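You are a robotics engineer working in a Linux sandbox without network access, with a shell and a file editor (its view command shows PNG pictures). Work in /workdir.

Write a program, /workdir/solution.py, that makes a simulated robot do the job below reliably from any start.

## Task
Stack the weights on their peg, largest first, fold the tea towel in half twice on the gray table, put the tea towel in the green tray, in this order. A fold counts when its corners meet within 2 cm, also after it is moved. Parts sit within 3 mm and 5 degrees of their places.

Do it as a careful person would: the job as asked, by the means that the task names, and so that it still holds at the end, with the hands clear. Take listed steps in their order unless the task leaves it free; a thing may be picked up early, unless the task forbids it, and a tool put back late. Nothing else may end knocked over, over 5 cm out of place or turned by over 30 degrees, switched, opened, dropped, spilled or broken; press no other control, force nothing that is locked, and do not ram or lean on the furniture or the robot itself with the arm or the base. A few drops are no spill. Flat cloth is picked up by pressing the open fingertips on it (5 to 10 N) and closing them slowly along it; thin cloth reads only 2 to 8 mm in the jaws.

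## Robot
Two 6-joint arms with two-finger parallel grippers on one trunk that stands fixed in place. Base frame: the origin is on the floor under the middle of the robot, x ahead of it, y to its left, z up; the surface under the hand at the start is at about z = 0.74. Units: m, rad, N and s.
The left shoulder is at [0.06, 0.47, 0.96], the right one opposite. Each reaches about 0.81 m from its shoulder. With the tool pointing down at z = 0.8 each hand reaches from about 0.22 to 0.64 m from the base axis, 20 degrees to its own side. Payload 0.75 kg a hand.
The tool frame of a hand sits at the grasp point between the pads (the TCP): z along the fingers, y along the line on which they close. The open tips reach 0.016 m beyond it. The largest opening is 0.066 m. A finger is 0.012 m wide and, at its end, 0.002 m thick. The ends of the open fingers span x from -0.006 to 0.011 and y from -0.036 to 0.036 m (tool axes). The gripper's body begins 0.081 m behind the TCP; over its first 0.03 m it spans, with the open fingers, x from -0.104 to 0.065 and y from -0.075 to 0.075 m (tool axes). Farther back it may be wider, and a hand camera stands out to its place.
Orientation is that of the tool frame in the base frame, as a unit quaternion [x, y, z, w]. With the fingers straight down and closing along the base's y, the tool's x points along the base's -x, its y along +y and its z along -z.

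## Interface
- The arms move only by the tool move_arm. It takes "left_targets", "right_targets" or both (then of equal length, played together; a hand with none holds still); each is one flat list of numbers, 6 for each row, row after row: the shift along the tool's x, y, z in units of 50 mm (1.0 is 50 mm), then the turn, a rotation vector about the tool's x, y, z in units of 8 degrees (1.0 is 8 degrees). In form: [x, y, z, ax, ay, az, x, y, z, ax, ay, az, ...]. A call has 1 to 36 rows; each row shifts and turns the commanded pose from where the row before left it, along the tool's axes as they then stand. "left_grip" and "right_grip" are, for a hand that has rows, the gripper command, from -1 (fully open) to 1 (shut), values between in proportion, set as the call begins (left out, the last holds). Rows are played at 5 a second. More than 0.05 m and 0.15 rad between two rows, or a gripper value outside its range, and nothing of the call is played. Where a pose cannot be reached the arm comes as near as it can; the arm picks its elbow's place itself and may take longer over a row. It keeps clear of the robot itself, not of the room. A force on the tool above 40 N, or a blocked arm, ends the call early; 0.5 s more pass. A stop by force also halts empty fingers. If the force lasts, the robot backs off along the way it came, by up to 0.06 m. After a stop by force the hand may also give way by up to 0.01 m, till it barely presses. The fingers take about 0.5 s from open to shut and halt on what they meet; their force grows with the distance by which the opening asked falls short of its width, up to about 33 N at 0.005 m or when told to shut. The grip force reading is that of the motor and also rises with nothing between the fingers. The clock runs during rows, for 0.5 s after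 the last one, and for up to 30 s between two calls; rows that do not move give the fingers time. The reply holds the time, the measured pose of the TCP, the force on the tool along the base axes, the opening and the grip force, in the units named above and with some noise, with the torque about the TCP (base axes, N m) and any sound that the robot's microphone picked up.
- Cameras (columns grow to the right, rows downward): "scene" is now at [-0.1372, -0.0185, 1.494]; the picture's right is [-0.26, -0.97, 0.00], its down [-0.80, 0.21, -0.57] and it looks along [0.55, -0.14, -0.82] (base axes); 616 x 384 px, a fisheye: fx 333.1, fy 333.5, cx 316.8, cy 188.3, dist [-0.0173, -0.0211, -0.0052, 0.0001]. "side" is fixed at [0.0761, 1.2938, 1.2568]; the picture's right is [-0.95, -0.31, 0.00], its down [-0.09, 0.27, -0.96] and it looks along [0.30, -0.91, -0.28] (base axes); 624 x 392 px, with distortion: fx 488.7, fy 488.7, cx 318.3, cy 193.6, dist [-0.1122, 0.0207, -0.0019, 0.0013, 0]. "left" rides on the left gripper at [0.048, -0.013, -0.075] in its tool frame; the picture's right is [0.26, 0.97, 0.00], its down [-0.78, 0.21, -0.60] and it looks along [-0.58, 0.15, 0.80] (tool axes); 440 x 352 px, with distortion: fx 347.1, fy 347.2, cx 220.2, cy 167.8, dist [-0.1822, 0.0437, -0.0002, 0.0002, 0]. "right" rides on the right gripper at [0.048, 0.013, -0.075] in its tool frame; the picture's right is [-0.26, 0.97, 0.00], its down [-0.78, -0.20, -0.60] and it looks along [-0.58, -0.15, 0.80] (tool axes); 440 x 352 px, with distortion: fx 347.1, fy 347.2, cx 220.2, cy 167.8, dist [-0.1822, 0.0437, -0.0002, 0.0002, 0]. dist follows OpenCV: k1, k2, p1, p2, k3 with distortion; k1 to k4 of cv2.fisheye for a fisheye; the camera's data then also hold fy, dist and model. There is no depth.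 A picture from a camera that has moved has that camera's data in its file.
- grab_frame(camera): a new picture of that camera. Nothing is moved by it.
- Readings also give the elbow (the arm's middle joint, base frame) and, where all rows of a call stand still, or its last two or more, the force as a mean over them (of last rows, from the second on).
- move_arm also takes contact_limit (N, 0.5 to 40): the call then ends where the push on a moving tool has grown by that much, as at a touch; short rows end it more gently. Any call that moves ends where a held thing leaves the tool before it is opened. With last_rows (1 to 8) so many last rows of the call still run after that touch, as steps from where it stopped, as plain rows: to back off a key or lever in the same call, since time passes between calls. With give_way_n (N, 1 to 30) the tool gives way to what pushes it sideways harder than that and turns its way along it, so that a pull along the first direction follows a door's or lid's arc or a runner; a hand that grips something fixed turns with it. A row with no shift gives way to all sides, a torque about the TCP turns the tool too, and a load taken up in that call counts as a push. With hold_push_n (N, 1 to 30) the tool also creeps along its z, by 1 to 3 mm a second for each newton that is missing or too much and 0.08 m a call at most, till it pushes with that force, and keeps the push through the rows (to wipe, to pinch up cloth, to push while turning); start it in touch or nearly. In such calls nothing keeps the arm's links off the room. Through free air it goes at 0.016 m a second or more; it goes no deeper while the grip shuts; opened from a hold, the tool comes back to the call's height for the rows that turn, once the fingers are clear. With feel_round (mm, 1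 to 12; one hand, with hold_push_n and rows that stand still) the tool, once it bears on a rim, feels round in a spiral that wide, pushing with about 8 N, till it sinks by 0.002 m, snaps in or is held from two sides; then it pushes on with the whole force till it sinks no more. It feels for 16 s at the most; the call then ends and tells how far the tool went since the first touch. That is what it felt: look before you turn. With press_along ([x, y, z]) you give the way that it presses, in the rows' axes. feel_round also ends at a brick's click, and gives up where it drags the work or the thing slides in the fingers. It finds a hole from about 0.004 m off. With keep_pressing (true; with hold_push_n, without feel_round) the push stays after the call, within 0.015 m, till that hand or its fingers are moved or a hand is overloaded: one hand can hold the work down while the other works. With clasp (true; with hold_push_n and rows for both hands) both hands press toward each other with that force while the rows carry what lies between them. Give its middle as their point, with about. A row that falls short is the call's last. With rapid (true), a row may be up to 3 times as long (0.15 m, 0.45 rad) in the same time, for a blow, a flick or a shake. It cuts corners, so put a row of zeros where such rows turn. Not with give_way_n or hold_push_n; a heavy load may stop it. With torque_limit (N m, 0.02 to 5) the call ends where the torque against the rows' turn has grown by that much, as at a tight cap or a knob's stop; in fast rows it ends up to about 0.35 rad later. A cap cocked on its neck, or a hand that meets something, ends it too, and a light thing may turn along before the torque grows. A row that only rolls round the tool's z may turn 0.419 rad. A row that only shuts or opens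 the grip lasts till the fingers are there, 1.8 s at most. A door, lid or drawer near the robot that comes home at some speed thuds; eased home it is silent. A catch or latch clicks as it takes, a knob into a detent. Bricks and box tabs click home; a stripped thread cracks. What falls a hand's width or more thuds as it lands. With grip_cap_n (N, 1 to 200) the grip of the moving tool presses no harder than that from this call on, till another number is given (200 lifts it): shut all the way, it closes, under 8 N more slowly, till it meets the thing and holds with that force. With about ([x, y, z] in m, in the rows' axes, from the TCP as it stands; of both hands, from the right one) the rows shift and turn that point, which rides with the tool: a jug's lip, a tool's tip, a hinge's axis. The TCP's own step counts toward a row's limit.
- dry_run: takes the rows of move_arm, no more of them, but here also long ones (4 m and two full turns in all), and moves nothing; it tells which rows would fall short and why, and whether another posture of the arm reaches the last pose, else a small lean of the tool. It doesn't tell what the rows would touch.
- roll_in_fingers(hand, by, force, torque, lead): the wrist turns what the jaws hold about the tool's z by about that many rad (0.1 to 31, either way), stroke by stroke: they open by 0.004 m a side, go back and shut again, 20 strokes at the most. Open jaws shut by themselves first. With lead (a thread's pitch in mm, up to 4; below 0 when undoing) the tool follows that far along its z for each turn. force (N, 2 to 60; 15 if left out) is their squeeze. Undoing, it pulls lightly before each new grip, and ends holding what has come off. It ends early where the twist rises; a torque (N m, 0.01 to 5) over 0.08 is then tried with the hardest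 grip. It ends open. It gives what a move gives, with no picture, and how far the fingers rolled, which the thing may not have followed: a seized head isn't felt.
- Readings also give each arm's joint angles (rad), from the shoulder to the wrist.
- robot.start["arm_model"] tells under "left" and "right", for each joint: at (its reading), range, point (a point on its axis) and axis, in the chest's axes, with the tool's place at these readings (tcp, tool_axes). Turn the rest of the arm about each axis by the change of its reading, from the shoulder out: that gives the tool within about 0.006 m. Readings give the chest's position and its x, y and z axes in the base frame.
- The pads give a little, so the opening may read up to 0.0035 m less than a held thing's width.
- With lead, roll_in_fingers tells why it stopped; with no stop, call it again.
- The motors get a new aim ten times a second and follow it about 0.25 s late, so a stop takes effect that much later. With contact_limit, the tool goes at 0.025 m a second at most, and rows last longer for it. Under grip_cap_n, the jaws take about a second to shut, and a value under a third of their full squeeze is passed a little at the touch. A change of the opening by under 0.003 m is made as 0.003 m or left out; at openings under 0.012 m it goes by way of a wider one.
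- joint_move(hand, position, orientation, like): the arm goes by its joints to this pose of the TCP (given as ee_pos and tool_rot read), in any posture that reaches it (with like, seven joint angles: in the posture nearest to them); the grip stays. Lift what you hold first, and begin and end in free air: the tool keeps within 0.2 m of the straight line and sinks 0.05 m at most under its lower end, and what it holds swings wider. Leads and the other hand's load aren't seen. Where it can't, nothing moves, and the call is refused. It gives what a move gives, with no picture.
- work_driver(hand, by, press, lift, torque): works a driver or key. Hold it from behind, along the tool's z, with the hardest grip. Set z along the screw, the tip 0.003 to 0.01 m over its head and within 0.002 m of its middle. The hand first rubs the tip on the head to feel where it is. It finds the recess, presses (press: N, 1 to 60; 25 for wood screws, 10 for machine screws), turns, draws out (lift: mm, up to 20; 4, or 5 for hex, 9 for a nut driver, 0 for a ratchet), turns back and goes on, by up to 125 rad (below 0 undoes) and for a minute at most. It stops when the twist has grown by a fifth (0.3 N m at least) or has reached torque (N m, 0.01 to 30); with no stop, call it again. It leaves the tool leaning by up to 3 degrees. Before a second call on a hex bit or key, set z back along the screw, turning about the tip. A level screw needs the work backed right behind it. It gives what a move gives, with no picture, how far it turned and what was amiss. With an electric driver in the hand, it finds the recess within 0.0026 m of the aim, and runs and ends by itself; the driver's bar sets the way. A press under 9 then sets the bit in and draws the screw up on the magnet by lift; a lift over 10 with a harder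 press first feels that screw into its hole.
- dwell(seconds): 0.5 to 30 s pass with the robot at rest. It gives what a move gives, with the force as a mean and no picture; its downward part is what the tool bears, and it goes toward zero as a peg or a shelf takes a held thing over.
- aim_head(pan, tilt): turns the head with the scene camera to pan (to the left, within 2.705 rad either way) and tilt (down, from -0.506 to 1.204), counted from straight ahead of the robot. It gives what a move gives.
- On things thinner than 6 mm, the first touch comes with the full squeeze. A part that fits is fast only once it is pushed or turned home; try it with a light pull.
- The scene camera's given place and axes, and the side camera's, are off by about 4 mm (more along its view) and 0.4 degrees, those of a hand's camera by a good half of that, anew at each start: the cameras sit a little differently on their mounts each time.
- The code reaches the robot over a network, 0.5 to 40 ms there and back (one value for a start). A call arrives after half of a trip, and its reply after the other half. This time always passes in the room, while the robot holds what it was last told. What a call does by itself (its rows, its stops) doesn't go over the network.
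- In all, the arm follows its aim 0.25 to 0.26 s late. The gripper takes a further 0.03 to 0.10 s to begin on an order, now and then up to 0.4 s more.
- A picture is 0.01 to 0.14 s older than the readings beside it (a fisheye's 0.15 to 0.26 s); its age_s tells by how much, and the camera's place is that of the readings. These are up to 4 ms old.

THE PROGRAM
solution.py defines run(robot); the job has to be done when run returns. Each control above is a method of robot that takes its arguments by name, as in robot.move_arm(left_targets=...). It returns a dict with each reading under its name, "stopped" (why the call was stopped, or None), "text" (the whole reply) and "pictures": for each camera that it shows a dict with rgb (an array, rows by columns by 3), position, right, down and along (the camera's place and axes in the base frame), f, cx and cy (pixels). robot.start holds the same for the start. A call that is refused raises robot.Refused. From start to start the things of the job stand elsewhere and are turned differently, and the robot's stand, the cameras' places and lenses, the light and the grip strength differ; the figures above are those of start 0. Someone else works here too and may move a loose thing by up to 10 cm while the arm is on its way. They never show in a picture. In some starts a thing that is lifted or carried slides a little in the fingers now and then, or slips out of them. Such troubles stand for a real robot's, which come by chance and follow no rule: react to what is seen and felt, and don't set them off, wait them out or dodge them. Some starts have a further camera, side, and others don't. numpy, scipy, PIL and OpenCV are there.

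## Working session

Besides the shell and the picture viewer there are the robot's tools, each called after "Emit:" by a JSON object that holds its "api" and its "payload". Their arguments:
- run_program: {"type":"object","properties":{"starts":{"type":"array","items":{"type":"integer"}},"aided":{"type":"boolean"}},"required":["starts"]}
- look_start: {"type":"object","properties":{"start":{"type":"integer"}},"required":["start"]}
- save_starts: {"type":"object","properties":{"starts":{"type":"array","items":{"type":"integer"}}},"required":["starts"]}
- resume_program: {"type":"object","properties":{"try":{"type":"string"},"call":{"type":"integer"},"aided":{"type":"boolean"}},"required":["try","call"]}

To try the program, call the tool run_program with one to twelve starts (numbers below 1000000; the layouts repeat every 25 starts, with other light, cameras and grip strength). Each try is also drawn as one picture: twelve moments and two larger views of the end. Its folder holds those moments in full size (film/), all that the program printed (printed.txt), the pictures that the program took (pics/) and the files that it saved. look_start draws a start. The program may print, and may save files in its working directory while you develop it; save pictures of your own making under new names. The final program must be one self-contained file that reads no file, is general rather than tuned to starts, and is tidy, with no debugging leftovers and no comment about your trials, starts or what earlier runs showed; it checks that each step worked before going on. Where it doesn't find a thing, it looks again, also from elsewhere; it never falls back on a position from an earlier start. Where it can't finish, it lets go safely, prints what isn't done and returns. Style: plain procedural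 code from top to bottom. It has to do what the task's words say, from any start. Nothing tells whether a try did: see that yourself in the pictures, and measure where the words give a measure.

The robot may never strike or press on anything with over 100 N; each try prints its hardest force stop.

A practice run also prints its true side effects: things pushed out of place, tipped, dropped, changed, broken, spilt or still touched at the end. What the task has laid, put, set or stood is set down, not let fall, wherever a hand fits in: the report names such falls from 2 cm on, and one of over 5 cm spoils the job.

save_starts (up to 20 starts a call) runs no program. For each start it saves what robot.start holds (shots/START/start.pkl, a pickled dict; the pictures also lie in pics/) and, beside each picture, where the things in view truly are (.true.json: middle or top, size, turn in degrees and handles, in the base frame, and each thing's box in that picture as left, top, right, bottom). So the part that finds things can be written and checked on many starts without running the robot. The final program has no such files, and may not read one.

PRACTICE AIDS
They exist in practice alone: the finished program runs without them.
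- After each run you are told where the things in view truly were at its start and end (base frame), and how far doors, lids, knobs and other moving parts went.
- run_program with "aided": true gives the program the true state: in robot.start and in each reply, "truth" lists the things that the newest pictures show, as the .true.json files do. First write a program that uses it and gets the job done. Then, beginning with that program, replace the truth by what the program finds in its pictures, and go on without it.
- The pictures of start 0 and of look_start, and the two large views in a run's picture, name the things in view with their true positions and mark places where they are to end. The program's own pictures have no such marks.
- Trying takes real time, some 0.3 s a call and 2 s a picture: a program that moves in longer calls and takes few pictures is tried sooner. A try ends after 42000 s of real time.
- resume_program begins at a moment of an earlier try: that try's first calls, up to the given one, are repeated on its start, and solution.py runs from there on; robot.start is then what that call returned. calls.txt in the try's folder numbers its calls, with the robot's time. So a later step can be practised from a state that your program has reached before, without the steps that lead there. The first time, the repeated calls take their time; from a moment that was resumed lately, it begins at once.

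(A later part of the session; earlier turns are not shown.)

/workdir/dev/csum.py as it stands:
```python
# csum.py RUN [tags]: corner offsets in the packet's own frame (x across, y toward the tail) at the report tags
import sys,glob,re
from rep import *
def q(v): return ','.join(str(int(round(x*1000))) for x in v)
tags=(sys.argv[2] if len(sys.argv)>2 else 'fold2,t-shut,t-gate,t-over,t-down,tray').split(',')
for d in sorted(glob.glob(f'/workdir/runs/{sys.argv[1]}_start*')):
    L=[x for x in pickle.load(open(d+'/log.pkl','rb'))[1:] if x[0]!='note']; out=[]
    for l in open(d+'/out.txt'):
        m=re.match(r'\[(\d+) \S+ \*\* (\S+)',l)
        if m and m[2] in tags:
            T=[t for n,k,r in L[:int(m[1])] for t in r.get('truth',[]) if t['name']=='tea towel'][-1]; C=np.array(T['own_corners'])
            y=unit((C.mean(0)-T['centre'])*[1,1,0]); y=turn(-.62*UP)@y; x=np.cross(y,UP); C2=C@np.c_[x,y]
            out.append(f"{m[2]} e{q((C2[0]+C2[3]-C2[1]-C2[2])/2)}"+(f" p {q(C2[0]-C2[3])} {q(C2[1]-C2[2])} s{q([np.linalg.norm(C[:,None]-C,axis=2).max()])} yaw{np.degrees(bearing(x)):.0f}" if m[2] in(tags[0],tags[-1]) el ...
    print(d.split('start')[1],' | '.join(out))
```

Emit:
{"api": "run_program", "payload": {"starts": [26,40,43,44,45,46,27,32,33,34,38,49], "aided": true}}

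```text
start 26: the program ran to its end; ended at 538 s after 423 calls; force stops 0; side effects: none; picture: runs/030_start26/film.png
truly, at the start (base frame, m): peg stand middle [0.58, 0.302, 0.795], turned -16.0 degrees; blue pattern weight middle [0.6, 0.478, 0.756], turned -153.0 degrees; orange pattern weight middle [0.442, 0.308, 0.756], turned 13.0 degrees; purple pattern weight middle [0.294, 0.455, 0.754], turned -32.0 degrees; yellow pattern weight middle [0.428, 0.407, 0.756], turned 138.0 degrees; red pattern weight middle [0.51, 0.441, 0.756], turned -159.0 degrees; tea towel middle [0.471, 0.047, 0.741], its own corners [[0.309, 0.277, 0.741], [0.312, -0.166, 0.741], [0.627, -0.176, 0.742], [0.625, 0.268, 0.741]], 100% lying open; gray table top [0.632, -0.13, 0.74], turned 90.0 degrees; linen tray top [0.492, -0.333, 0.744], turned -97.0 degrees; weights board middle [0.452, 0.395, 0.744], turned 90.0 degrees; green tray middle [0.492, -0.333, 0.755], turned -97.0 degrees
truly, at the end (base frame, m): peg stand middle [0.576, 0.344, 0.795], turned -15.0 degrees; blue pattern weight middle [0.576, 0.343, 0.768], turned -167.0 degrees; orange pattern weight middle [0.576, 0.343, 0.782], turned 22.0 degrees; purple pattern weight middle [0.576, 0.344, 0.796], turned 168.0 degrees; yellow pattern weight middle [0.576, 0.344, 0.81], turned 132.0 degrees; red pattern weight middle [0.576, 0.344, 0.824], turned -160.0 degrees; tea towel middle [0.497, -0.338, 0.749], its own corners [[0.425, -0.225, 0.746], [0.433, -0.234, 0.749], [0.421, -0.236, 0.752], [0.433, -0.228, 0.745]], 25% lying open; gray table top [0.632, -0.13, 0.74], turned 90.0 degrees; linen tray top [0.492, -0.333, 0.744], turned -97.0 degrees; weights board middle [0.452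, 0.395, 0.744], turned 90.0 degrees

start 40: the program ran to its end; ended at 547 s after 420 calls; force stops 0; side effects: none; picture: runs/030_start40/film.png
truly, at the start (base frame, m): peg stand middle [0.54, 0.232, 0.793], turned 91.0 degrees; blue pattern weight middle [0.32, 0.392, 0.756], turned 89.0 degrees; orange pattern weight middle [0.369, 0.316, 0.756], turned 165.0 degrees; purple pattern weight middle [0.29, 0.321, 0.756], turned 108.0 degrees; yellow pattern weight middle [0.407, 0.429, 0.756], turned -141.0 degrees; red pattern weight middle [0.3, 0.257, 0.756], turned 171.0 degrees; tea towel middle [0.421, -0.003, 0.741], its own corners [[0.259, 0.227, 0.741], [0.262, -0.216, 0.741], [0.577, -0.226, 0.742], [0.575, 0.217, 0.741]], 100% lying open; gray table top [0.582, -0.18, 0.74], turned 90.0 degrees; linen tray top [0.437, -0.403, 0.744], turned -102.0 degrees; weights board middle [0.419, 0.344, 0.744], turned 89.0 degrees
truly, at the end (base frame, m): peg stand middle [0.539, 0.276, 0.795], turned 91.0 degrees; blue pattern weight middle [0.538, 0.276, 0.768], turned 156.0 degrees; orange pattern weight middle [0.538, 0.276, 0.782], turned -122.0 degrees; purple pattern weight middle [0.538, 0.275, 0.796], turned -22.0 degrees; yellow pattern weight middle [0.538, 0.276, 0.81], turned -179.0 degrees; red pattern weight middle [0.538, 0.275, 0.824], turned 48.0 degrees; tea towel middle [0.449, -0.395, 0.751], its own corners [[0.392, -0.271, 0.745], [0.398, -0.279, 0.75], [0.366, -0.299, 0.745], [0.391, -0.286, 0.745]], 27% lying open; gray table top [0.582, -0.18, 0.74], turned 90.0 degrees; linen tray top [0.437, -0.403, 0.744], turned -102.0 degrees; green tray middle [0.437, -0.403, 0.755], turned -102.0 degrees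; weights board middle [0.418, 0.345, 0.744], turned 89.0 degrees

start 43: the program ran to its end; ended at 493 s after 390 calls; force stops 0; side effects: none; picture: runs/030_start43/film.png
truly, at the start (base frame, m): peg stand middle [0.617, 0.402, 0.793], turned -54.0 degrees; blue pattern weight middle [0.306, 0.373, 0.756], turned -26.0 degrees; orange pattern weight middle [0.44, 0.299, 0.756], turned 90.0 degrees; purple pattern weight middle [0.3, 0.244, 0.754], turned 97.0 degrees; yellow pattern weight middle [0.423, 0.402, 0.756], turned -178.0 degrees; red pattern weight middle [0.464, 0.233, 0.747], turned -128.0 degrees; tea towel middle [0.471, -0.003, 0.741], its own corners [[0.309, 0.227, 0.741], [0.311, -0.217, 0.741], [0.627, -0.226, 0.742], [0.625, 0.217, 0.741]], 100% lying open; gray table top [0.632, -0.18, 0.74], turned 90.0 degrees; linen tray top [0.52, -0.4, 0.744], turned -86.0 degrees; weights board middle [0.454, 0.345, 0.744], turned 90.0 degrees
truly, at the end (base frame, m): peg stand middle [0.586, 0.4, 0.795], turned -54.0 degrees; blue pattern weight middle [0.587, 0.399, 0.768], turned 65.0 degrees; orange pattern weight middle [0.586, 0.4, 0.782], turned 103.0 degrees; purple pattern weight middle [0.586, 0.4, 0.796], turned 78.0 degrees; yellow pattern weight middle [0.586, 0.401, 0.81], turned -166.0 degrees; red pattern weight middle [0.585, 0.4, 0.824], turned 137.0 degrees; tea towel middle [0.527, -0.413, 0.749], its own corners [[0.435, -0.314, 0.745], [0.441, -0.323, 0.749], [0.43, -0.326, 0.751], [0.439, -0.328, 0.745]], 26% lying open; gray table top [0.632, -0.18, 0.74], turned 90.0 degrees; linen tray top [0.52, -0.4, 0.744], turned -86.0 degrees; green tray middle [0.52, -0.4, 0.755], turned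 -86.0 degrees; weights board middle [0.455, 0.344, 0.744], turned 90.0 degrees

start 44: the program ran to its end; ended at 430 s after 346 calls; force stops 0; side effects: none; picture: runs/030_start44/film.png
truly, at the start (base frame, m): peg stand middle [0.601, 0.33, 0.795], turned -34.0 degrees; blue pattern weight middle [0.326, 0.388, 0.756], turned -156.0 degrees; orange pattern weight middle [0.455, 0.302, 0.756], turned 27.0 degrees; purple pattern weight middle [0.448, 0.424, 0.756], turned 86.0 degrees; yellow pattern weight middle [0.558, 0.423, 0.756], turned 2.0 degrees; red pattern weight middle [0.619, 0.441, 0.756], turned -167.0 degrees; tea towel middle [0.458, 0.031, 0.741], its own corners [[0.296, 0.261, 0.741], [0.299, -0.182, 0.741], [0.614, -0.191, 0.742], [0.612, 0.252, 0.741]], 100% lying open; gray table top [0.632, -0.13, 0.74], turned 90.0 degrees; linen tray top [0.507, -0.335, 0.744], turned -92.0 degrees; weights board middle [0.472, 0.388, 0.744], turned 86.0 degrees; green tray middle [0.507, -0.335, 0.755], turned -92.0 degrees
truly, at the end (base frame, m): peg stand middle [0.601, 0.329, 0.795], turned -34.0 degrees; blue pattern weight middle [0.601, 0.33, 0.768], turned -84.0 degrees; orange pattern weight middle [0.601, 0.329, 0.782], turned 36.0 degrees; purple pattern weight middle [0.601, 0.329, 0.796], turned 94.0 degrees; yellow pattern weight middle [0.601, 0.329, 0.81], turned 10.0 degrees; red pattern weight middle [0.602, 0.329, 0.824], turned 167.0 degrees; tea towel middle [0.511, -0.327, 0.751], its own corners [[0.427, -0.217, 0.745], [0.433, -0.236, 0.749], [0.421, -0.241, 0.751], [0.437, -0.229, 0.745]], 27% lying open; gray table top [0.632, -0.13, 0.74], turned 90.0 degrees; linen tray top [0.507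, -0.335, 0.744], turned -92.0 degrees; weights board middle [0.472, 0.388, 0.744], turned 86.0 degrees

start 45: the program ran to its end; ended at 544 s after 410 calls; force stops 0; side effects: none; picture: runs/030_start45/film.png
truly, at the start (base frame, m): peg stand middle [0.614, 0.311, 0.793], turned 138.0 degrees; blue pattern weight middle [0.293, 0.388, 0.754], turned 72.0 degrees; orange pattern weight middle [0.437, 0.3, 0.756], turned 90.0 degrees; purple pattern weight middle [0.29, 0.273, 0.753], turned 117.0 degrees; yellow pattern weight middle [0.416, 0.438, 0.756], turned 159.0 degrees; red pattern weight middle [0.511, 0.309, 0.756], turned -88.0 degrees; tea towel middle [0.504, -0.004, 0.741], its own corners [[0.337, 0.222, 0.741], [0.35, -0.221, 0.741], [0.665, -0.223, 0.742], [0.653, 0.22, 0.741]], 100% lying open; gray table top [0.632, -0.18, 0.74], turned 90.0 degrees; linen tray top [0.557, -0.444, 0.744], turned -96.0 degrees; weights board middle [0.452, 0.345, 0.744], turned 90.0 degrees
truly, at the end (base frame, m): peg stand middle [0.585, 0.309, 0.795], turned 138.0 degrees; blue pattern weight middle [0.584, 0.309, 0.768], turned -159.0 degrees; orange pattern weight middle [0.584, 0.31, 0.782], turned 93.0 degrees; purple pattern weight middle [0.584, 0.31, 0.796], turned -95.0 degrees; yellow pattern weight middle [0.584, 0.31, 0.81], turned 164.0 degrees; red pattern weight middle [0.584, 0.309, 0.824], turned -86.0 degrees; tea towel middle [0.561, -0.456, 0.75], its own corners [[0.486, -0.343, 0.746], [0.491, -0.355, 0.749], [0.479, -0.356, 0.751], [0.492, -0.355, 0.745]], 25% lying open; gray table top [0.632, -0.18, 0.74], turned 90.0 degrees; linen tray top [0.557, -0.444, 0.744], turned -96.0 degrees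; green tray middle [0.557, -0.444, 0.755], turned -96.0 degrees

start 46: the program ran to its end; ended at 485 s after 369 calls; force stops 0; side effects: none; picture: runs/030_start46/film.png
truly, at the start (base frame, m): peg stand middle [0.592, 0.293, 0.795], turned -138.0 degrees; blue pattern weight middle [0.299, 0.386, 0.753], turned -100.0 degrees; orange pattern weight middle [0.298, 0.305, 0.753], turned -84.0 degrees; purple pattern weight middle [0.479, 0.321, 0.756], turned 51.0 degrees; yellow pattern weight middle [0.421, 0.395, 0.756], turned -155.0 degrees; red pattern weight middle [0.454, 0.237, 0.752], turned 122.0 degrees; tea towel middle [0.471, -0.003, 0.741], its own corners [[0.309, 0.227, 0.741], [0.311, -0.217, 0.741], [0.627, -0.226, 0.742], [0.625, 0.217, 0.741]], 100% lying open; gray table top [0.632, -0.18, 0.74], turned 90.0 degrees; linen tray top [0.507, -0.419, 0.744], turned -93.0 degrees; weights board middle [0.465, 0.342, 0.744], turned 88.0 degrees
truly, at the end (base frame, m): peg stand middle [0.569, 0.326, 0.795], turned -138.0 degrees; blue pattern weight middle [0.568, 0.325, 0.768], turned 32.0 degrees; orange pattern weight middle [0.568, 0.325, 0.782], turned 58.0 degrees; purple pattern weight middle [0.568, 0.325, 0.796], turned 55.0 degrees; yellow pattern weight middle [0.568, 0.326, 0.81], turned -140.0 degrees; red pattern weight middle [0.569, 0.325, 0.824], turned 18.0 degrees; tea towel middle [0.511, -0.423, 0.749], its own corners [[0.424, -0.314, 0.745], [0.428, -0.336, 0.749], [0.417, -0.335, 0.751], [0.427, -0.328, 0.745]], 27% lying open; gray table top [0.632, -0.18, 0.74], turned 90.0 degrees; linen tray top [0.507, -0.419, 0.744], turned -93.0 degrees; green tray middle [0.507, -0.419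, 0.755], turned -93.0 degrees

start 27: the program ran to its end; ended at 455 s after 368 calls; force stops 0; side effects: none; picture: runs/030_start27/film.png
truly, at the start (base frame, m): peg stand middle [0.672, 0.369, 0.793], turned 82.0 degrees; blue pattern weight middle [0.34, 0.391, 0.753], turned 134.0 degrees; orange pattern weight middle [0.497, 0.255, 0.756], turned -150.0 degrees; purple pattern weight middle [0.423, 0.314, 0.756], turned -87.0 degrees; yellow pattern weight middle [0.49, 0.383, 0.756], turned 88.0 degrees; red pattern weight middle [0.546, 0.4, 0.756], turned 56.0 degrees; tea towel middle [0.557, -0.019, 0.741], its own corners [[0.396, 0.211, 0.741], [0.397, -0.232, 0.741], [0.712, -0.242, 0.742], [0.712, 0.201, 0.741]], 100% lying open; gray table top [0.682, -0.18, 0.74], turned 90.0 degrees; linen tray top [0.644, -0.425, 0.744], turned -99.0 degrees; weights board middle [0.503, 0.338, 0.744], turned 88.0 degrees
truly, at the end (base frame, m): peg stand middle [0.631, 0.367, 0.795], turned 81.0 degrees; blue pattern weight middle [0.631, 0.367, 0.768], turned -99.0 degrees; orange pattern weight middle [0.631, 0.367, 0.782], turned -133.0 degrees; purple pattern weight middle [0.631, 0.366, 0.796], turned -64.0 degrees; yellow pattern weight middle [0.631, 0.366, 0.81], turned 81.0 degrees; red pattern weight middle [0.632, 0.367, 0.824], turned 56.0 degrees; tea towel middle [0.652, -0.435, 0.749], its own corners [[0.579, -0.324, 0.746], [0.585, -0.326, 0.748], [0.574, -0.326, 0.751], [0.582, -0.338, 0.745]], 26% lying open; gray table top [0.682, -0.18, 0.74], turned 90.0 degrees; linen tray top [0.644, -0.425, 0.744], turned -99.0 degrees

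start 32: the program ran to its end; ended at 466 s after 366 calls; force stops 0; side effects: none; picture: runs/030_start32/film.png
truly, at the start (base frame, m): peg stand middle [0.614, 0.397, 0.793], turned 98.0 degrees; blue pattern weight middle [0.425, 0.473, 0.756], turned -80.0 degrees; orange pattern weight middle [0.384, 0.398, 0.756], turned 10.0 degrees; purple pattern weight middle [0.352, 0.486, 0.756], turned -63.0 degrees; yellow pattern weight middle [0.485, 0.329, 0.752], turned 12.0 degrees; red pattern weight middle [0.546, 0.526, 0.756], turned 92.0 degrees; tea towel middle [0.471, 0.097, 0.741], its own corners [[0.309, 0.327, 0.741], [0.311, -0.116, 0.741], [0.627, -0.126, 0.742], [0.625, 0.318, 0.741]], 100% lying open; gray table top [0.632, -0.08, 0.74], turned 90.0 degrees; linen tray top [0.494, -0.308, 0.744], turned -109.0 degrees; weights board middle [0.446, 0.438, 0.744], turned 92.0 degrees
truly, at the end (base frame, m): peg stand middle [0.57, 0.396, 0.795], turned 98.0 degrees; blue pattern weight middle [0.569, 0.396, 0.768], turned -89.0 degrees; orange pattern weight middle [0.569, 0.396, 0.782], turned 49.0 degrees; purple pattern weight middle [0.57, 0.396, 0.796], turned -7.0 degrees; yellow pattern weight middle [0.569, 0.395, 0.81], turned -88.0 degrees; red pattern weight middle [0.57, 0.396, 0.824], turned 85.0 degrees; tea towel middle [0.503, -0.302, 0.748], its own corners [[0.453, -0.178, 0.746], [0.449, -0.186, 0.749], [0.438, -0.187, 0.75], [0.458, -0.188, 0.745]], 27% lying open; gray table top [0.632, -0.08, 0.74], turned 90.0 degrees; linen tray top [0.494, -0.308, 0.744], turned -109.0 degrees; weights board middle [0.446, 0.438, 0.744], turned 92.0 degrees

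start 33: the program ran to its end; ended at 468 s after 367 calls; force stops 0; side effects: none; picture: runs/030_start33/film.png
truly, at the start (base frame, m): peg stand middle [0.597, 0.278, 0.792], turned -97.0 degrees; blue pattern weight middle [0.297, 0.421, 0.755], turned 11.0 degrees; orange pattern weight middle [0.418, 0.283, 0.753], turned -77.0 degrees; purple pattern weight middle [0.289, 0.319, 0.753], turned -33.0 degrees; yellow pattern weight middle [0.443, 0.368, 0.756], turned 48.0 degrees; red pattern weight middle [0.541, 0.384, 0.756], turned -114.0 degrees; tea towel middle [0.471, 0.047, 0.741], its own corners [[0.309, 0.277, 0.741], [0.312, -0.166, 0.741], [0.627, -0.176, 0.742], [0.625, 0.267, 0.741]], 100% lying open; gray table top [0.632, -0.13, 0.74], turned 90.0 degrees; linen tray top [0.594, -0.373, 0.744], turned -68.0 degrees
truly, at the end (base frame, m): peg stand middle [0.592, 0.321, 0.795], turned -100.0 degrees; blue pattern weight middle [0.591, 0.321, 0.768], turned 129.0 degrees; orange pattern weight middle [0.592, 0.321, 0.782], turned -26.0 degrees; purple pattern weight middle [0.591, 0.321, 0.796], turned 116.0 degrees; yellow pattern weight middle [0.591, 0.321, 0.81], turned 48.0 degrees; red pattern weight middle [0.592, 0.321, 0.824], turned -111.0 degrees; tea towel middle [0.595, -0.377, 0.748], its own corners [[0.472, -0.318, 0.746], [0.485, -0.317, 0.749], [0.476, -0.327, 0.752], [0.483, -0.326, 0.745]], 27% lying open; gray table top [0.632, -0.13, 0.74], turned 90.0 degrees; linen tray top [0.594, -0.373, 0.744], turned -68.0 degrees; weights board middle [0.452, 0.395, 0.744], turned 90.0 degrees

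start 34: the program ran to its end; ended at 439 s after 356 calls; force stops 0; side effects: none; picture: runs/030_start34/film.png
truly, at the start (base frame, m): peg stand middle [0.317, 0.406, 0.795], turned -172.0 degrees; blue pattern weight middle [0.456, 0.31, 0.756], turned -177.0 degrees; orange pattern weight middle [0.614, 0.393, 0.753], turned 12.0 degrees; purple pattern weight middle [0.338, 0.278, 0.756], turned -174.0 degrees; yellow pattern weight middle [0.613, 0.316, 0.753], turned -90.0 degrees; red pattern weight middle [0.427, 0.252, 0.756], turned -97.0 degrees; tea towel middle [0.479, -0.013, 0.741], its own corners [[0.314, 0.214, 0.741], [0.323, -0.229, 0.741], [0.638, -0.233, 0.742], [0.63, 0.209, 0.741]], 100% lying open; gray table top [0.632, -0.18, 0.74], turned 90.0 degrees; linen tray top [0.591, -0.407, 0.744], turned -66.0 degrees; weights board middle [0.452, 0.345, 0.744], turned 90.0 degrees
truly, at the end (base frame, m): peg stand middle [0.357, 0.406, 0.795], turned -172.0 degrees; blue pattern weight middle [0.357, 0.406, 0.768], turned -119.0 degrees; orange pattern weight middle [0.357, 0.406, 0.782], turned 8.0 degrees; purple pattern weight middle [0.356, 0.406, 0.796], turned -99.0 degrees; yellow pattern weight middle [0.356, 0.406, 0.81], turned -101.0 degrees; red pattern weight middle [0.356, 0.406, 0.824], turned -77.0 degrees; tea towel middle [0.599, -0.418, 0.749], its own corners [[0.476, -0.357, 0.745], [0.487, -0.374, 0.749], [0.478, -0.37, 0.751], [0.484, -0.374, 0.745]], 26% lying open; gray table top [0.632, -0.18, 0.74], turned 90.0 degrees; linen tray top [0.591, -0.407, 0.744], turned -66.0 degrees; weights board middle [0.453, 0.345, 0.744], turned 90.0 degrees

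start 38: the program ran to its end; ended at 444 s after 364 calls; force stops 0; side effects: none; picture: runs/030_start38/film.png
truly, at the start (base frame, m): peg stand middle [0.38, 0.297, 0.795], turned -177.0 degrees; blue pattern weight middle [0.484, 0.282, 0.756], turned -167.0 degrees; orange pattern weight middle [0.391, 0.135, 0.755], turned 71.0 degrees; purple pattern weight middle [0.299, 0.328, 0.756], turned 85.0 degrees; yellow pattern weight middle [0.292, 0.262, 0.756], turned -17.0 degrees; red pattern weight middle [0.565, 0.159, 0.754], turned -138.0 degrees; tea towel middle [0.421, -0.103, 0.741], its own corners [[0.259, 0.127, 0.741], [0.262, -0.316, 0.741], [0.577, -0.326, 0.742], [0.575, 0.118, 0.741]], 100% lying open; gray table top [0.582, -0.28, 0.74], turned 90.0 degrees; linen tray top [0.484, -0.544, 0.744], turned -67.0 degrees; weights board middle [0.413, 0.234, 0.744], turned 87.0 degrees
truly, at the end (base frame, m): peg stand middle [0.38, 0.295, 0.795], turned -177.0 degrees; blue pattern weight middle [0.379, 0.295, 0.768], turned -111.0 degrees; orange pattern weight middle [0.38, 0.294, 0.782], turned 108.0 degrees; purple pattern weight middle [0.379, 0.296, 0.796], turned -52.0 degrees; yellow pattern weight middle [0.38, 0.294, 0.81], turned -64.0 degrees; red pattern weight middle [0.38, 0.294, 0.824], turned -95.0 degrees; tea towel middle [0.498, -0.548, 0.749], its own corners [[0.401, -0.457, 0.745], [0.401, -0.466, 0.749], [0.396, -0.464, 0.751], [0.403, -0.474, 0.745]], 26% lying open; gray table top [0.582, -0.28, 0.74], turned 90.0 degrees; linen tray top [0.484, -0.544, 0.744], turned -67.0 degrees; green tray middle [0.484, -0.544, 0.755], turned -67.0 degrees

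start 49: the program ran to its end; ended at 429 s after 308 calls; force stops 0; side effects: none; picture: runs/030_start49/film.png
truly, at the start (base frame, m): peg stand middle [0.591, 0.307, 0.795], turned 87.0 degrees; blue pattern weight middle [0.301, 0.292, 0.756], turned 16.0 degrees; orange pattern weight middle [0.465, 0.177, 0.756], turned 170.0 degrees; purple pattern weight middle [0.366, 0.218, 0.756], turned 107.0 degrees; yellow pattern weight middle [0.292, 0.181, 0.755], turned -12.0 degrees; red pattern weight middle [0.578, 0.192, 0.756], turned 101.0 degrees; tea towel middle [0.466, -0.12, 0.741], its own corners [[0.305, 0.11, 0.741], [0.306, -0.333, 0.741], [0.622, -0.343, 0.742], [0.62, 0.1, 0.741]], 100% lying open; gray table top [0.632, -0.28, 0.74], turned 90.0 degrees; linen tray top [0.553, -0.553, 0.744], turned -90.0 degrees; weights board middle [0.447, 0.244, 0.744], turned 89.0 degrees
truly, at the end (base frame, m): peg stand middle [0.631, 0.317, 0.791], turned 87.0 degrees; blue pattern weight middle [0.627, 0.316, 0.764], turned 115.0 degrees; orange pattern weight middle [0.63, 0.316, 0.778], turned -152.0 degrees; purple pattern weight middle [0.632, 0.317, 0.792], turned -166.0 degrees; yellow pattern weight middle [0.634, 0.317, 0.806], turned 144.0 degrees; red pattern weight middle [0.635, 0.316, 0.82], turned 98.0 degrees; tea towel middle [0.466, -0.12, 0.741], its own corners [[0.305, 0.11, 0.741], [0.306, -0.333, 0.741], [0.622, -0.343, 0.742], [0.62, 0.1, 0.741]], 100% lying open; gray table top [0.632, -0.28, 0.74], turned 90.0 degrees; linen tray top [0.553, -0.553, 0.744], turned -90.0 degrees; green tray middle [0.553, -0.553, 0.755], turned -90.0 degrees
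```

```bash
cd /workdir; wc -l src/*.py; cd dev; python3 csum.py 030 fold2,t-shut,t-over,t-end,tray
```

```text
   36 src/10_head.py
  212 src/20_geom.py
  149 src/30_motion.py
  117 src/35_scene.py
   27 src/36_stripes.py
  215 src/40_calib.py
  133 src/45_solids.py
  298 src/50_weights.py
  358 src/60_towel.py
   27 src/70_main.py
 1572 total
26 fold2 e9,-2 p -36,14 10,-1 s39 yaw-1 | t-shut e10,-2 | t-shut e10,-2 | t-shut e9,-3 | t-over e2,12 | t-end e2,11 | tray e2,9 p -8,3 12,3 s16 yaw-3
27 fold2 e-6,-11 p -2,13 5,-8 s22 yaw-2 | t-shut e-5,-8 | t-over e1,-4 | t-end e1,-4 | tray e1,-5 p -3,14 11,0 s16 yaw-1
32 fold2 e6,-7 p -4,13 7,-4 s20 yaw-2 | t-shut e6,-7 | t-over e12,5 | t-end e11,6 | tray e11,6 p -7,9 11,3 s21 yaw-11
33 fold2 e-6,-3 p -4,15 10,-1 s15 yaw-4 | t-shut e-6,-3 | t-over e-2,4 | t-end e-2,2 | tray e-3,1 p -6,12 13,4 s14 yaw29
34 fold2 e-1,-1 p 0,14 3,-11 s14 yaw-4 | t-shut e-1,-1 | t-over e3,7 | t-end e2,8 | tray e1,7 p 2,19 6,-8 s21 yaw32
38 fold2 e2,-5 p 0,14 6,-3 s16 yaw-2 | t-shut e3,-5 | t-over e2,6 | t-end e3,-1 | tray e3,-1 p 2,17 4,-3 s17 yaw14
40 fold2 e-3,-6 p -2,13 6,-9 s18 yaw-5 | t-shut e-3,-6 | t-shut e-3,-6 | t-shut e-3,-6 | t-over e9,12 | t-end e8,13 | tray e8,11 p -1,15 30,23 s38 yaw-6
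43 fold2 e-1,-3 p -1,13 11,1 s13 yaw-5 | t-shut e-2,-3 | t-over e2,3 | t-end e2,4 | tray e2,3 p -2,14 11,1 s15 yaw10
44 fold2 e2,3 p -9,12 9,1 s15 yaw-4 | t-shut e3,3 | t-over e7,16 | t-end e6,15 | tray e6,15 p -9,13 12,4 s25 yaw5
45 fold2 e-5,-4 p -4,13 11,-3 s14 yaw-4 | t-shut e-4,-4 | t-over e3,4 | t-end e3,6 | tray e4,7 p -6,12 12,1 s16 yaw-0
46 fold2 e1,-1 p -1,13 9,-3 s13 yaw-5 | t-shut e1,-2 | t-over e7,9 | t-end e6,10 | tray e5,14 p -1,14 11,-2 s23 yaw7
49 
```

```bash
cd /workdir; cut -c1-260 runs/030_start49/out.txt | tail -80
```

```text
[99 135s] fit [0.7  0.94 0.63] [-2.   2.  -0.2] [7.2 0.1]
[99 135s] ## seen blue w65.9 F [-7,2,-1] err [-1.0,0.0,0.8] tilt 7/8
[103 141s] fit [0.99] [1.2 0.5 0.4] [7.8 0.2]
[103 141s] ## peg stand w65.9 F [-2,0,0] err [0.8,-0.3,0.9] tilt 8/8
[108 147s] fit [0.94 0.96 1.  ] [-4.3 -1.5  2.7] [-1.6  1.5]
[108 147s] ## seen orange w65.9 F [-4,3,0] err [0.7,-0.5,0.7] tilt 2/0
[108 147s] grasp orange 15 0.05 0.37
[110 151s] fit [0.99 0.98 1.  ] [0.5 0.3 0.7] [-0.6  0.5]
[110 151s] ## ready orange w65.9 F [1,0,1] err [1.2,-0.2,1.4] tilt 1/0
[113 155s] ## at orange w65.9 F [0,0,4] inhand [3.0,0.0,11.3] [-22.1   0.3] err [0.4,-0.9,1.6] tilt 1/0
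[116 158s] fit [0.82 0.7  1.  ] [ 1.2 -0.8 -1.6] [-0.6  1.2]
[116 158s] ## held orange w49.3 F [4,-2,-4] inhand [2.9,0.5,13.3] [-20.7  -0.1] err [1.6,-0.8,0.1] tilt 1/1
[119 163s] fit [0.77 0.74 1.  ] [ 0.6 -0.3 -0.7] [ 7.2 -0.1]
[125 168s] ## over orange w49.3 F [1,-1,-4] inhand [2.4,0.4,14.2] [-20.1  -0.3] est [0.3,0.4,102.5] err [1.9,0.3,-2.2] tilt 8/10 true [7,0,105] 8
[127 171s] ## in orange w49.3 F [3,-1,-1] est [1.0,-0.0,84.0] err [2.1,-0.2,-2.5] tilt 7/10 true [5,0,87] 8
[129 174s] ## seat orange w49.3 F [3,1,0] est [0.9,-0.4,34.8] err [2.2,0.3,-2.3] tilt 7/10 true [-2,-1,38] 8
[130 174s] fit [0.92] [ 0.5  0.2 -0.5] [ 8.1 -0. ]
[137 183s] fit [0.71 0.88 0.53] [-2.6  1.4 -1.3] [6.9 0. ]
[137 183s] ## seen orange w65.9 F [-7,2,-1] err [-0.6,0.1,-0.3] tilt 7/8
[141 189s] fit [0.99] [1.  0.8 1.3] [ 7.3 -0. ]
[141 189s] ## peg stand w65.9 F [-3,0,0] err [0.7,-0.3,1.0] tilt 7/8
[146 196s] fit [0.89 1.   1.  ] [-1.6  3.2  2.9] [-1.4  1.7]
[146 196s] ## seen purple w65.9 F [-2,2,0] err [0.4,-0.8,0.9] tilt 2/0
[146 196s] grasp purple 10 0.22 0.37
[148 199s] fit [0.95 0.98 1.  ] [0.7 0.1 0.6] [-0.1  0.9]
[148 199s] ## ready purple w65.9 F [2,-1,2] err [1.1,-0.7,1.6] tilt 1/0
[154 207s] ## at purple w60.2 F [-3,0,3] inhand [3.0,-0.0,11.3] [-21.2   1.4] err [2.0,-1.8,2.5] tilt 2/0
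[157 210s] fit [0.87 0.9  1.  ] [ 0.3 -1.3 -1.7] [-0.1  2. ]
[157 210s] ## held purple w42.9 F [4,-2,-5] inhand [3.5,0.5,13.7] [-20.2   0.8] err [1.2,-2.0,-0.2] tilt 2/1
[160 216s] fit [0.91 0.94 1.  ] [ 0.8 -0.2 -1. ] [6.3 0. ]
[166 221s] ## over purple w42.6 F [4,0,-2] inhand [3.0,0.5,14.8] [-19.4   0.4] est [0.7,-0.4,103.4] err [2.8,0.3,-2.2] tilt 7/10 true [6,-1,106] 8
[168 224s] ## in purple w42.6 F [4,-1,1] est [1.3,0.0,85.4] err [2.0,-0.2,-2.1] tilt 6/9 true [5,0,88] 7
[170 227s] ## seat purple w42.6 F [5,0,1] est [0.8,-0.2,51.2] err [2.2,-0.5,-3.0] tilt 7/9 true [0,0,55] 8
[171 227s] fit [0.88] [ 0.3  0.3 -0.6] [7.6 0.1]
[178 236s] fit [0.69 0.89 0.5 ] [-3.1 -0.1 -1. ] [ 6.9 -0.1]
[178 236s] ## seen purple w65.6 F [-8,2,-1] err [-0.3,-0.3,-0.1] tilt 7/8
[182 242s] fit [0.98] [0.9 0.2 1.3] [7.1 0. ]
[182 242s] ## peg stand w65.6 F [-8,2,0] err [0.4,-0.1,1.3] tilt 7/8
[186 248s] fit [1.  0.9 1. ] [-0.7  2.9  1.5] [-25.5   3.5]
[186 248s] ## seen yellow w65.6 F [-2,2,0] err [1.3,-0.1,1.5] tilt 27/26
[186 248s] grasp yellow 3 0.21 0.35
[188 254s] fit [0.92 0.96 1.  ] [0.2 0.2 1.2] [-25.1   0.8]
[188 254s] ## ready yellow w65.6 F [0,-1,1] err [1.6,0.1,2.6] tilt 26/26
[190 257s] ## at yellow w52.6 F [-3,2,2] inhand [3.0,0.0,11.3] [-19.5   2.8] err [0.7,-0.2,3.0] tilt 26/26
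[193 260s] fit [0.88 0.8  0.97] [-1.  -1.2 -3.1] [-23.1   0.9]
[193 260s] ## held yellow w36.5 F [0,0,-4] inhand [1.6,0.7,14.7] [-17.6   3.2] err [0.8,-1.3,-1.1] tilt 24/27
[196 268s] fit [0.81 0.9  1.  ] [ 0.4 -0.4 -0.6] [ 6.8 -1.2]
[198 270s] ## over yellow w36.5 F [-1,0,0] inhand [1.2,0.4,15.3] [-17.2   1.8] est [-0.2,0.2,103.5] err [2.2,0.1,-2.7] tilt 7/10 true [5,0,107] 8
[200 272s] ## in yellow w36.5 F [5,0,2] est [1.4,0.1,87.2] err [1.8,0.0,-3.0] tilt 6/9 true [5,0,91] 8
[202 274s] ## seat yellow w36.5 F [5,-1,1] est [1.0,0.0,65.7] err [1.8,-0.0,-2.3] tilt 6/9 true [3,0,69] 8
[203 274s] fit [0.76] [-0.1 -0.1 -0.6] [7.1 0.2]
[210 283s] fit [0.71 0.87 0.62] [-2.8  0.  -1.2] [6.6 0. ]
[210 283s] ## seen yellow w65.9 F [-8,2,0] err [-0.6,-0.0,-0.0] tilt 7/8
[214 289s] fit [0.95] [-0.1  0.   1. ] [7.7 0.1]
[214 289s] ## peg stand w65.9 F [-6,0,0] err [1.0,0.1,1.0] tilt 8/8
[218 294s] fit [1.   0.94 0.97] [-1.6  1.3  1.8] [-3.1  1.3]
[218 294s] ## seen red w65.9 F [-6,2,0] err [0.4,-0.7,-0.2] tilt 3/0
[218 294s] grasp red 17 0.0 0.37
[220 298s] fit [0.79 0.95 1.  ] [0.5 0.3 0.6] [-1.5  0.5]
[220 298s] ## ready red w65.9 F [1,-1,2] err [0.9,-0.4,0.4] tilt 2/0
[226 306s] ## at red w46.1 F [-3,1,3] inhand [3.0,0.0,11.3] [-22.4   0.1] err [2.6,-1.2,1.3] tilt 2/0
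[229 309s] fit [0.86 0.54 0.97] [ 2.2 -0.2 -2. ] [-0.1  2.2]
[229 309s] ## held red w29.0 F [5,-3,-3] inhand [3.6,0.9,13.9] [-22.4   2.4] err [3.0,0.2,-1.1] tilt 2/1
[230 313s]    [call 230 stopped: stopped in row 11 (left hand): the held thing left the tool; the commanded pose is now the measured one]
[236 320s] fit [0.77 0.54 0.26] [ 0.1 -2.2 -0.2] [13.5 -1.9]
[240 326s] fit [0.78 0.63 0.32] [ 0.1 -2.1 -0. ] [12.8 -1.2]
[240 326s] ## seen yellow w65.9 F [-8,1,0] err [0.1,-0.0,0.8] tilt 13/8
[244 332s] fit [0.56] [-1.4  0.3  0.4] [8.7 0. ]
[244 332s] ## peg stand w65.9 F [4,-2,-1] err [0.4,0.1,1.3] tilt 9/8
[255 348s] fit [0.48 0.56 0.08] [-5.4  0.1  5.7] [11.7 19.9]
[259 354s] fit [0.28 0.37 0.25] [-4.7 -0.5  0.1] [ -5.6 -16.1]
[263 360s] fit [0.37 0.3  0.31] [-0.7  0.7  2.3] [30.9 -8.1]
[267 366s] fit [0.3  0.29 0.42] [0.5 0.2 0.2] [ 29.9 -10.1]
[271 372s] fit [0.33 0.3  0.4 ] [ 2.9 -0.3 -2.6] [32.2 -1.7]
[275 378s] fit [0.36 0.3  0.31] [ 2.4 -0.6 -1.5] [30.2 -6.7]
[299 413s] fit [0.58 0.5  0.5 ] [-1.2  0.1  0.3] [23.5 23.4]
[303 419s] fit [0.37 0.33 0.31] [ 1.9 -0.7 -2.5] [29.2 -9.9]
[307 425s] fit [0.36 0.34 0.32] [ 1.8  1.  -1.4] [32.  -0.2]
[307 425s] Not done: stacking the weights, folding the tea towel, putting the tea towel in the tray (the red weight is not to be found).
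[308 429s] real 1075 s, cpu 45 s
```

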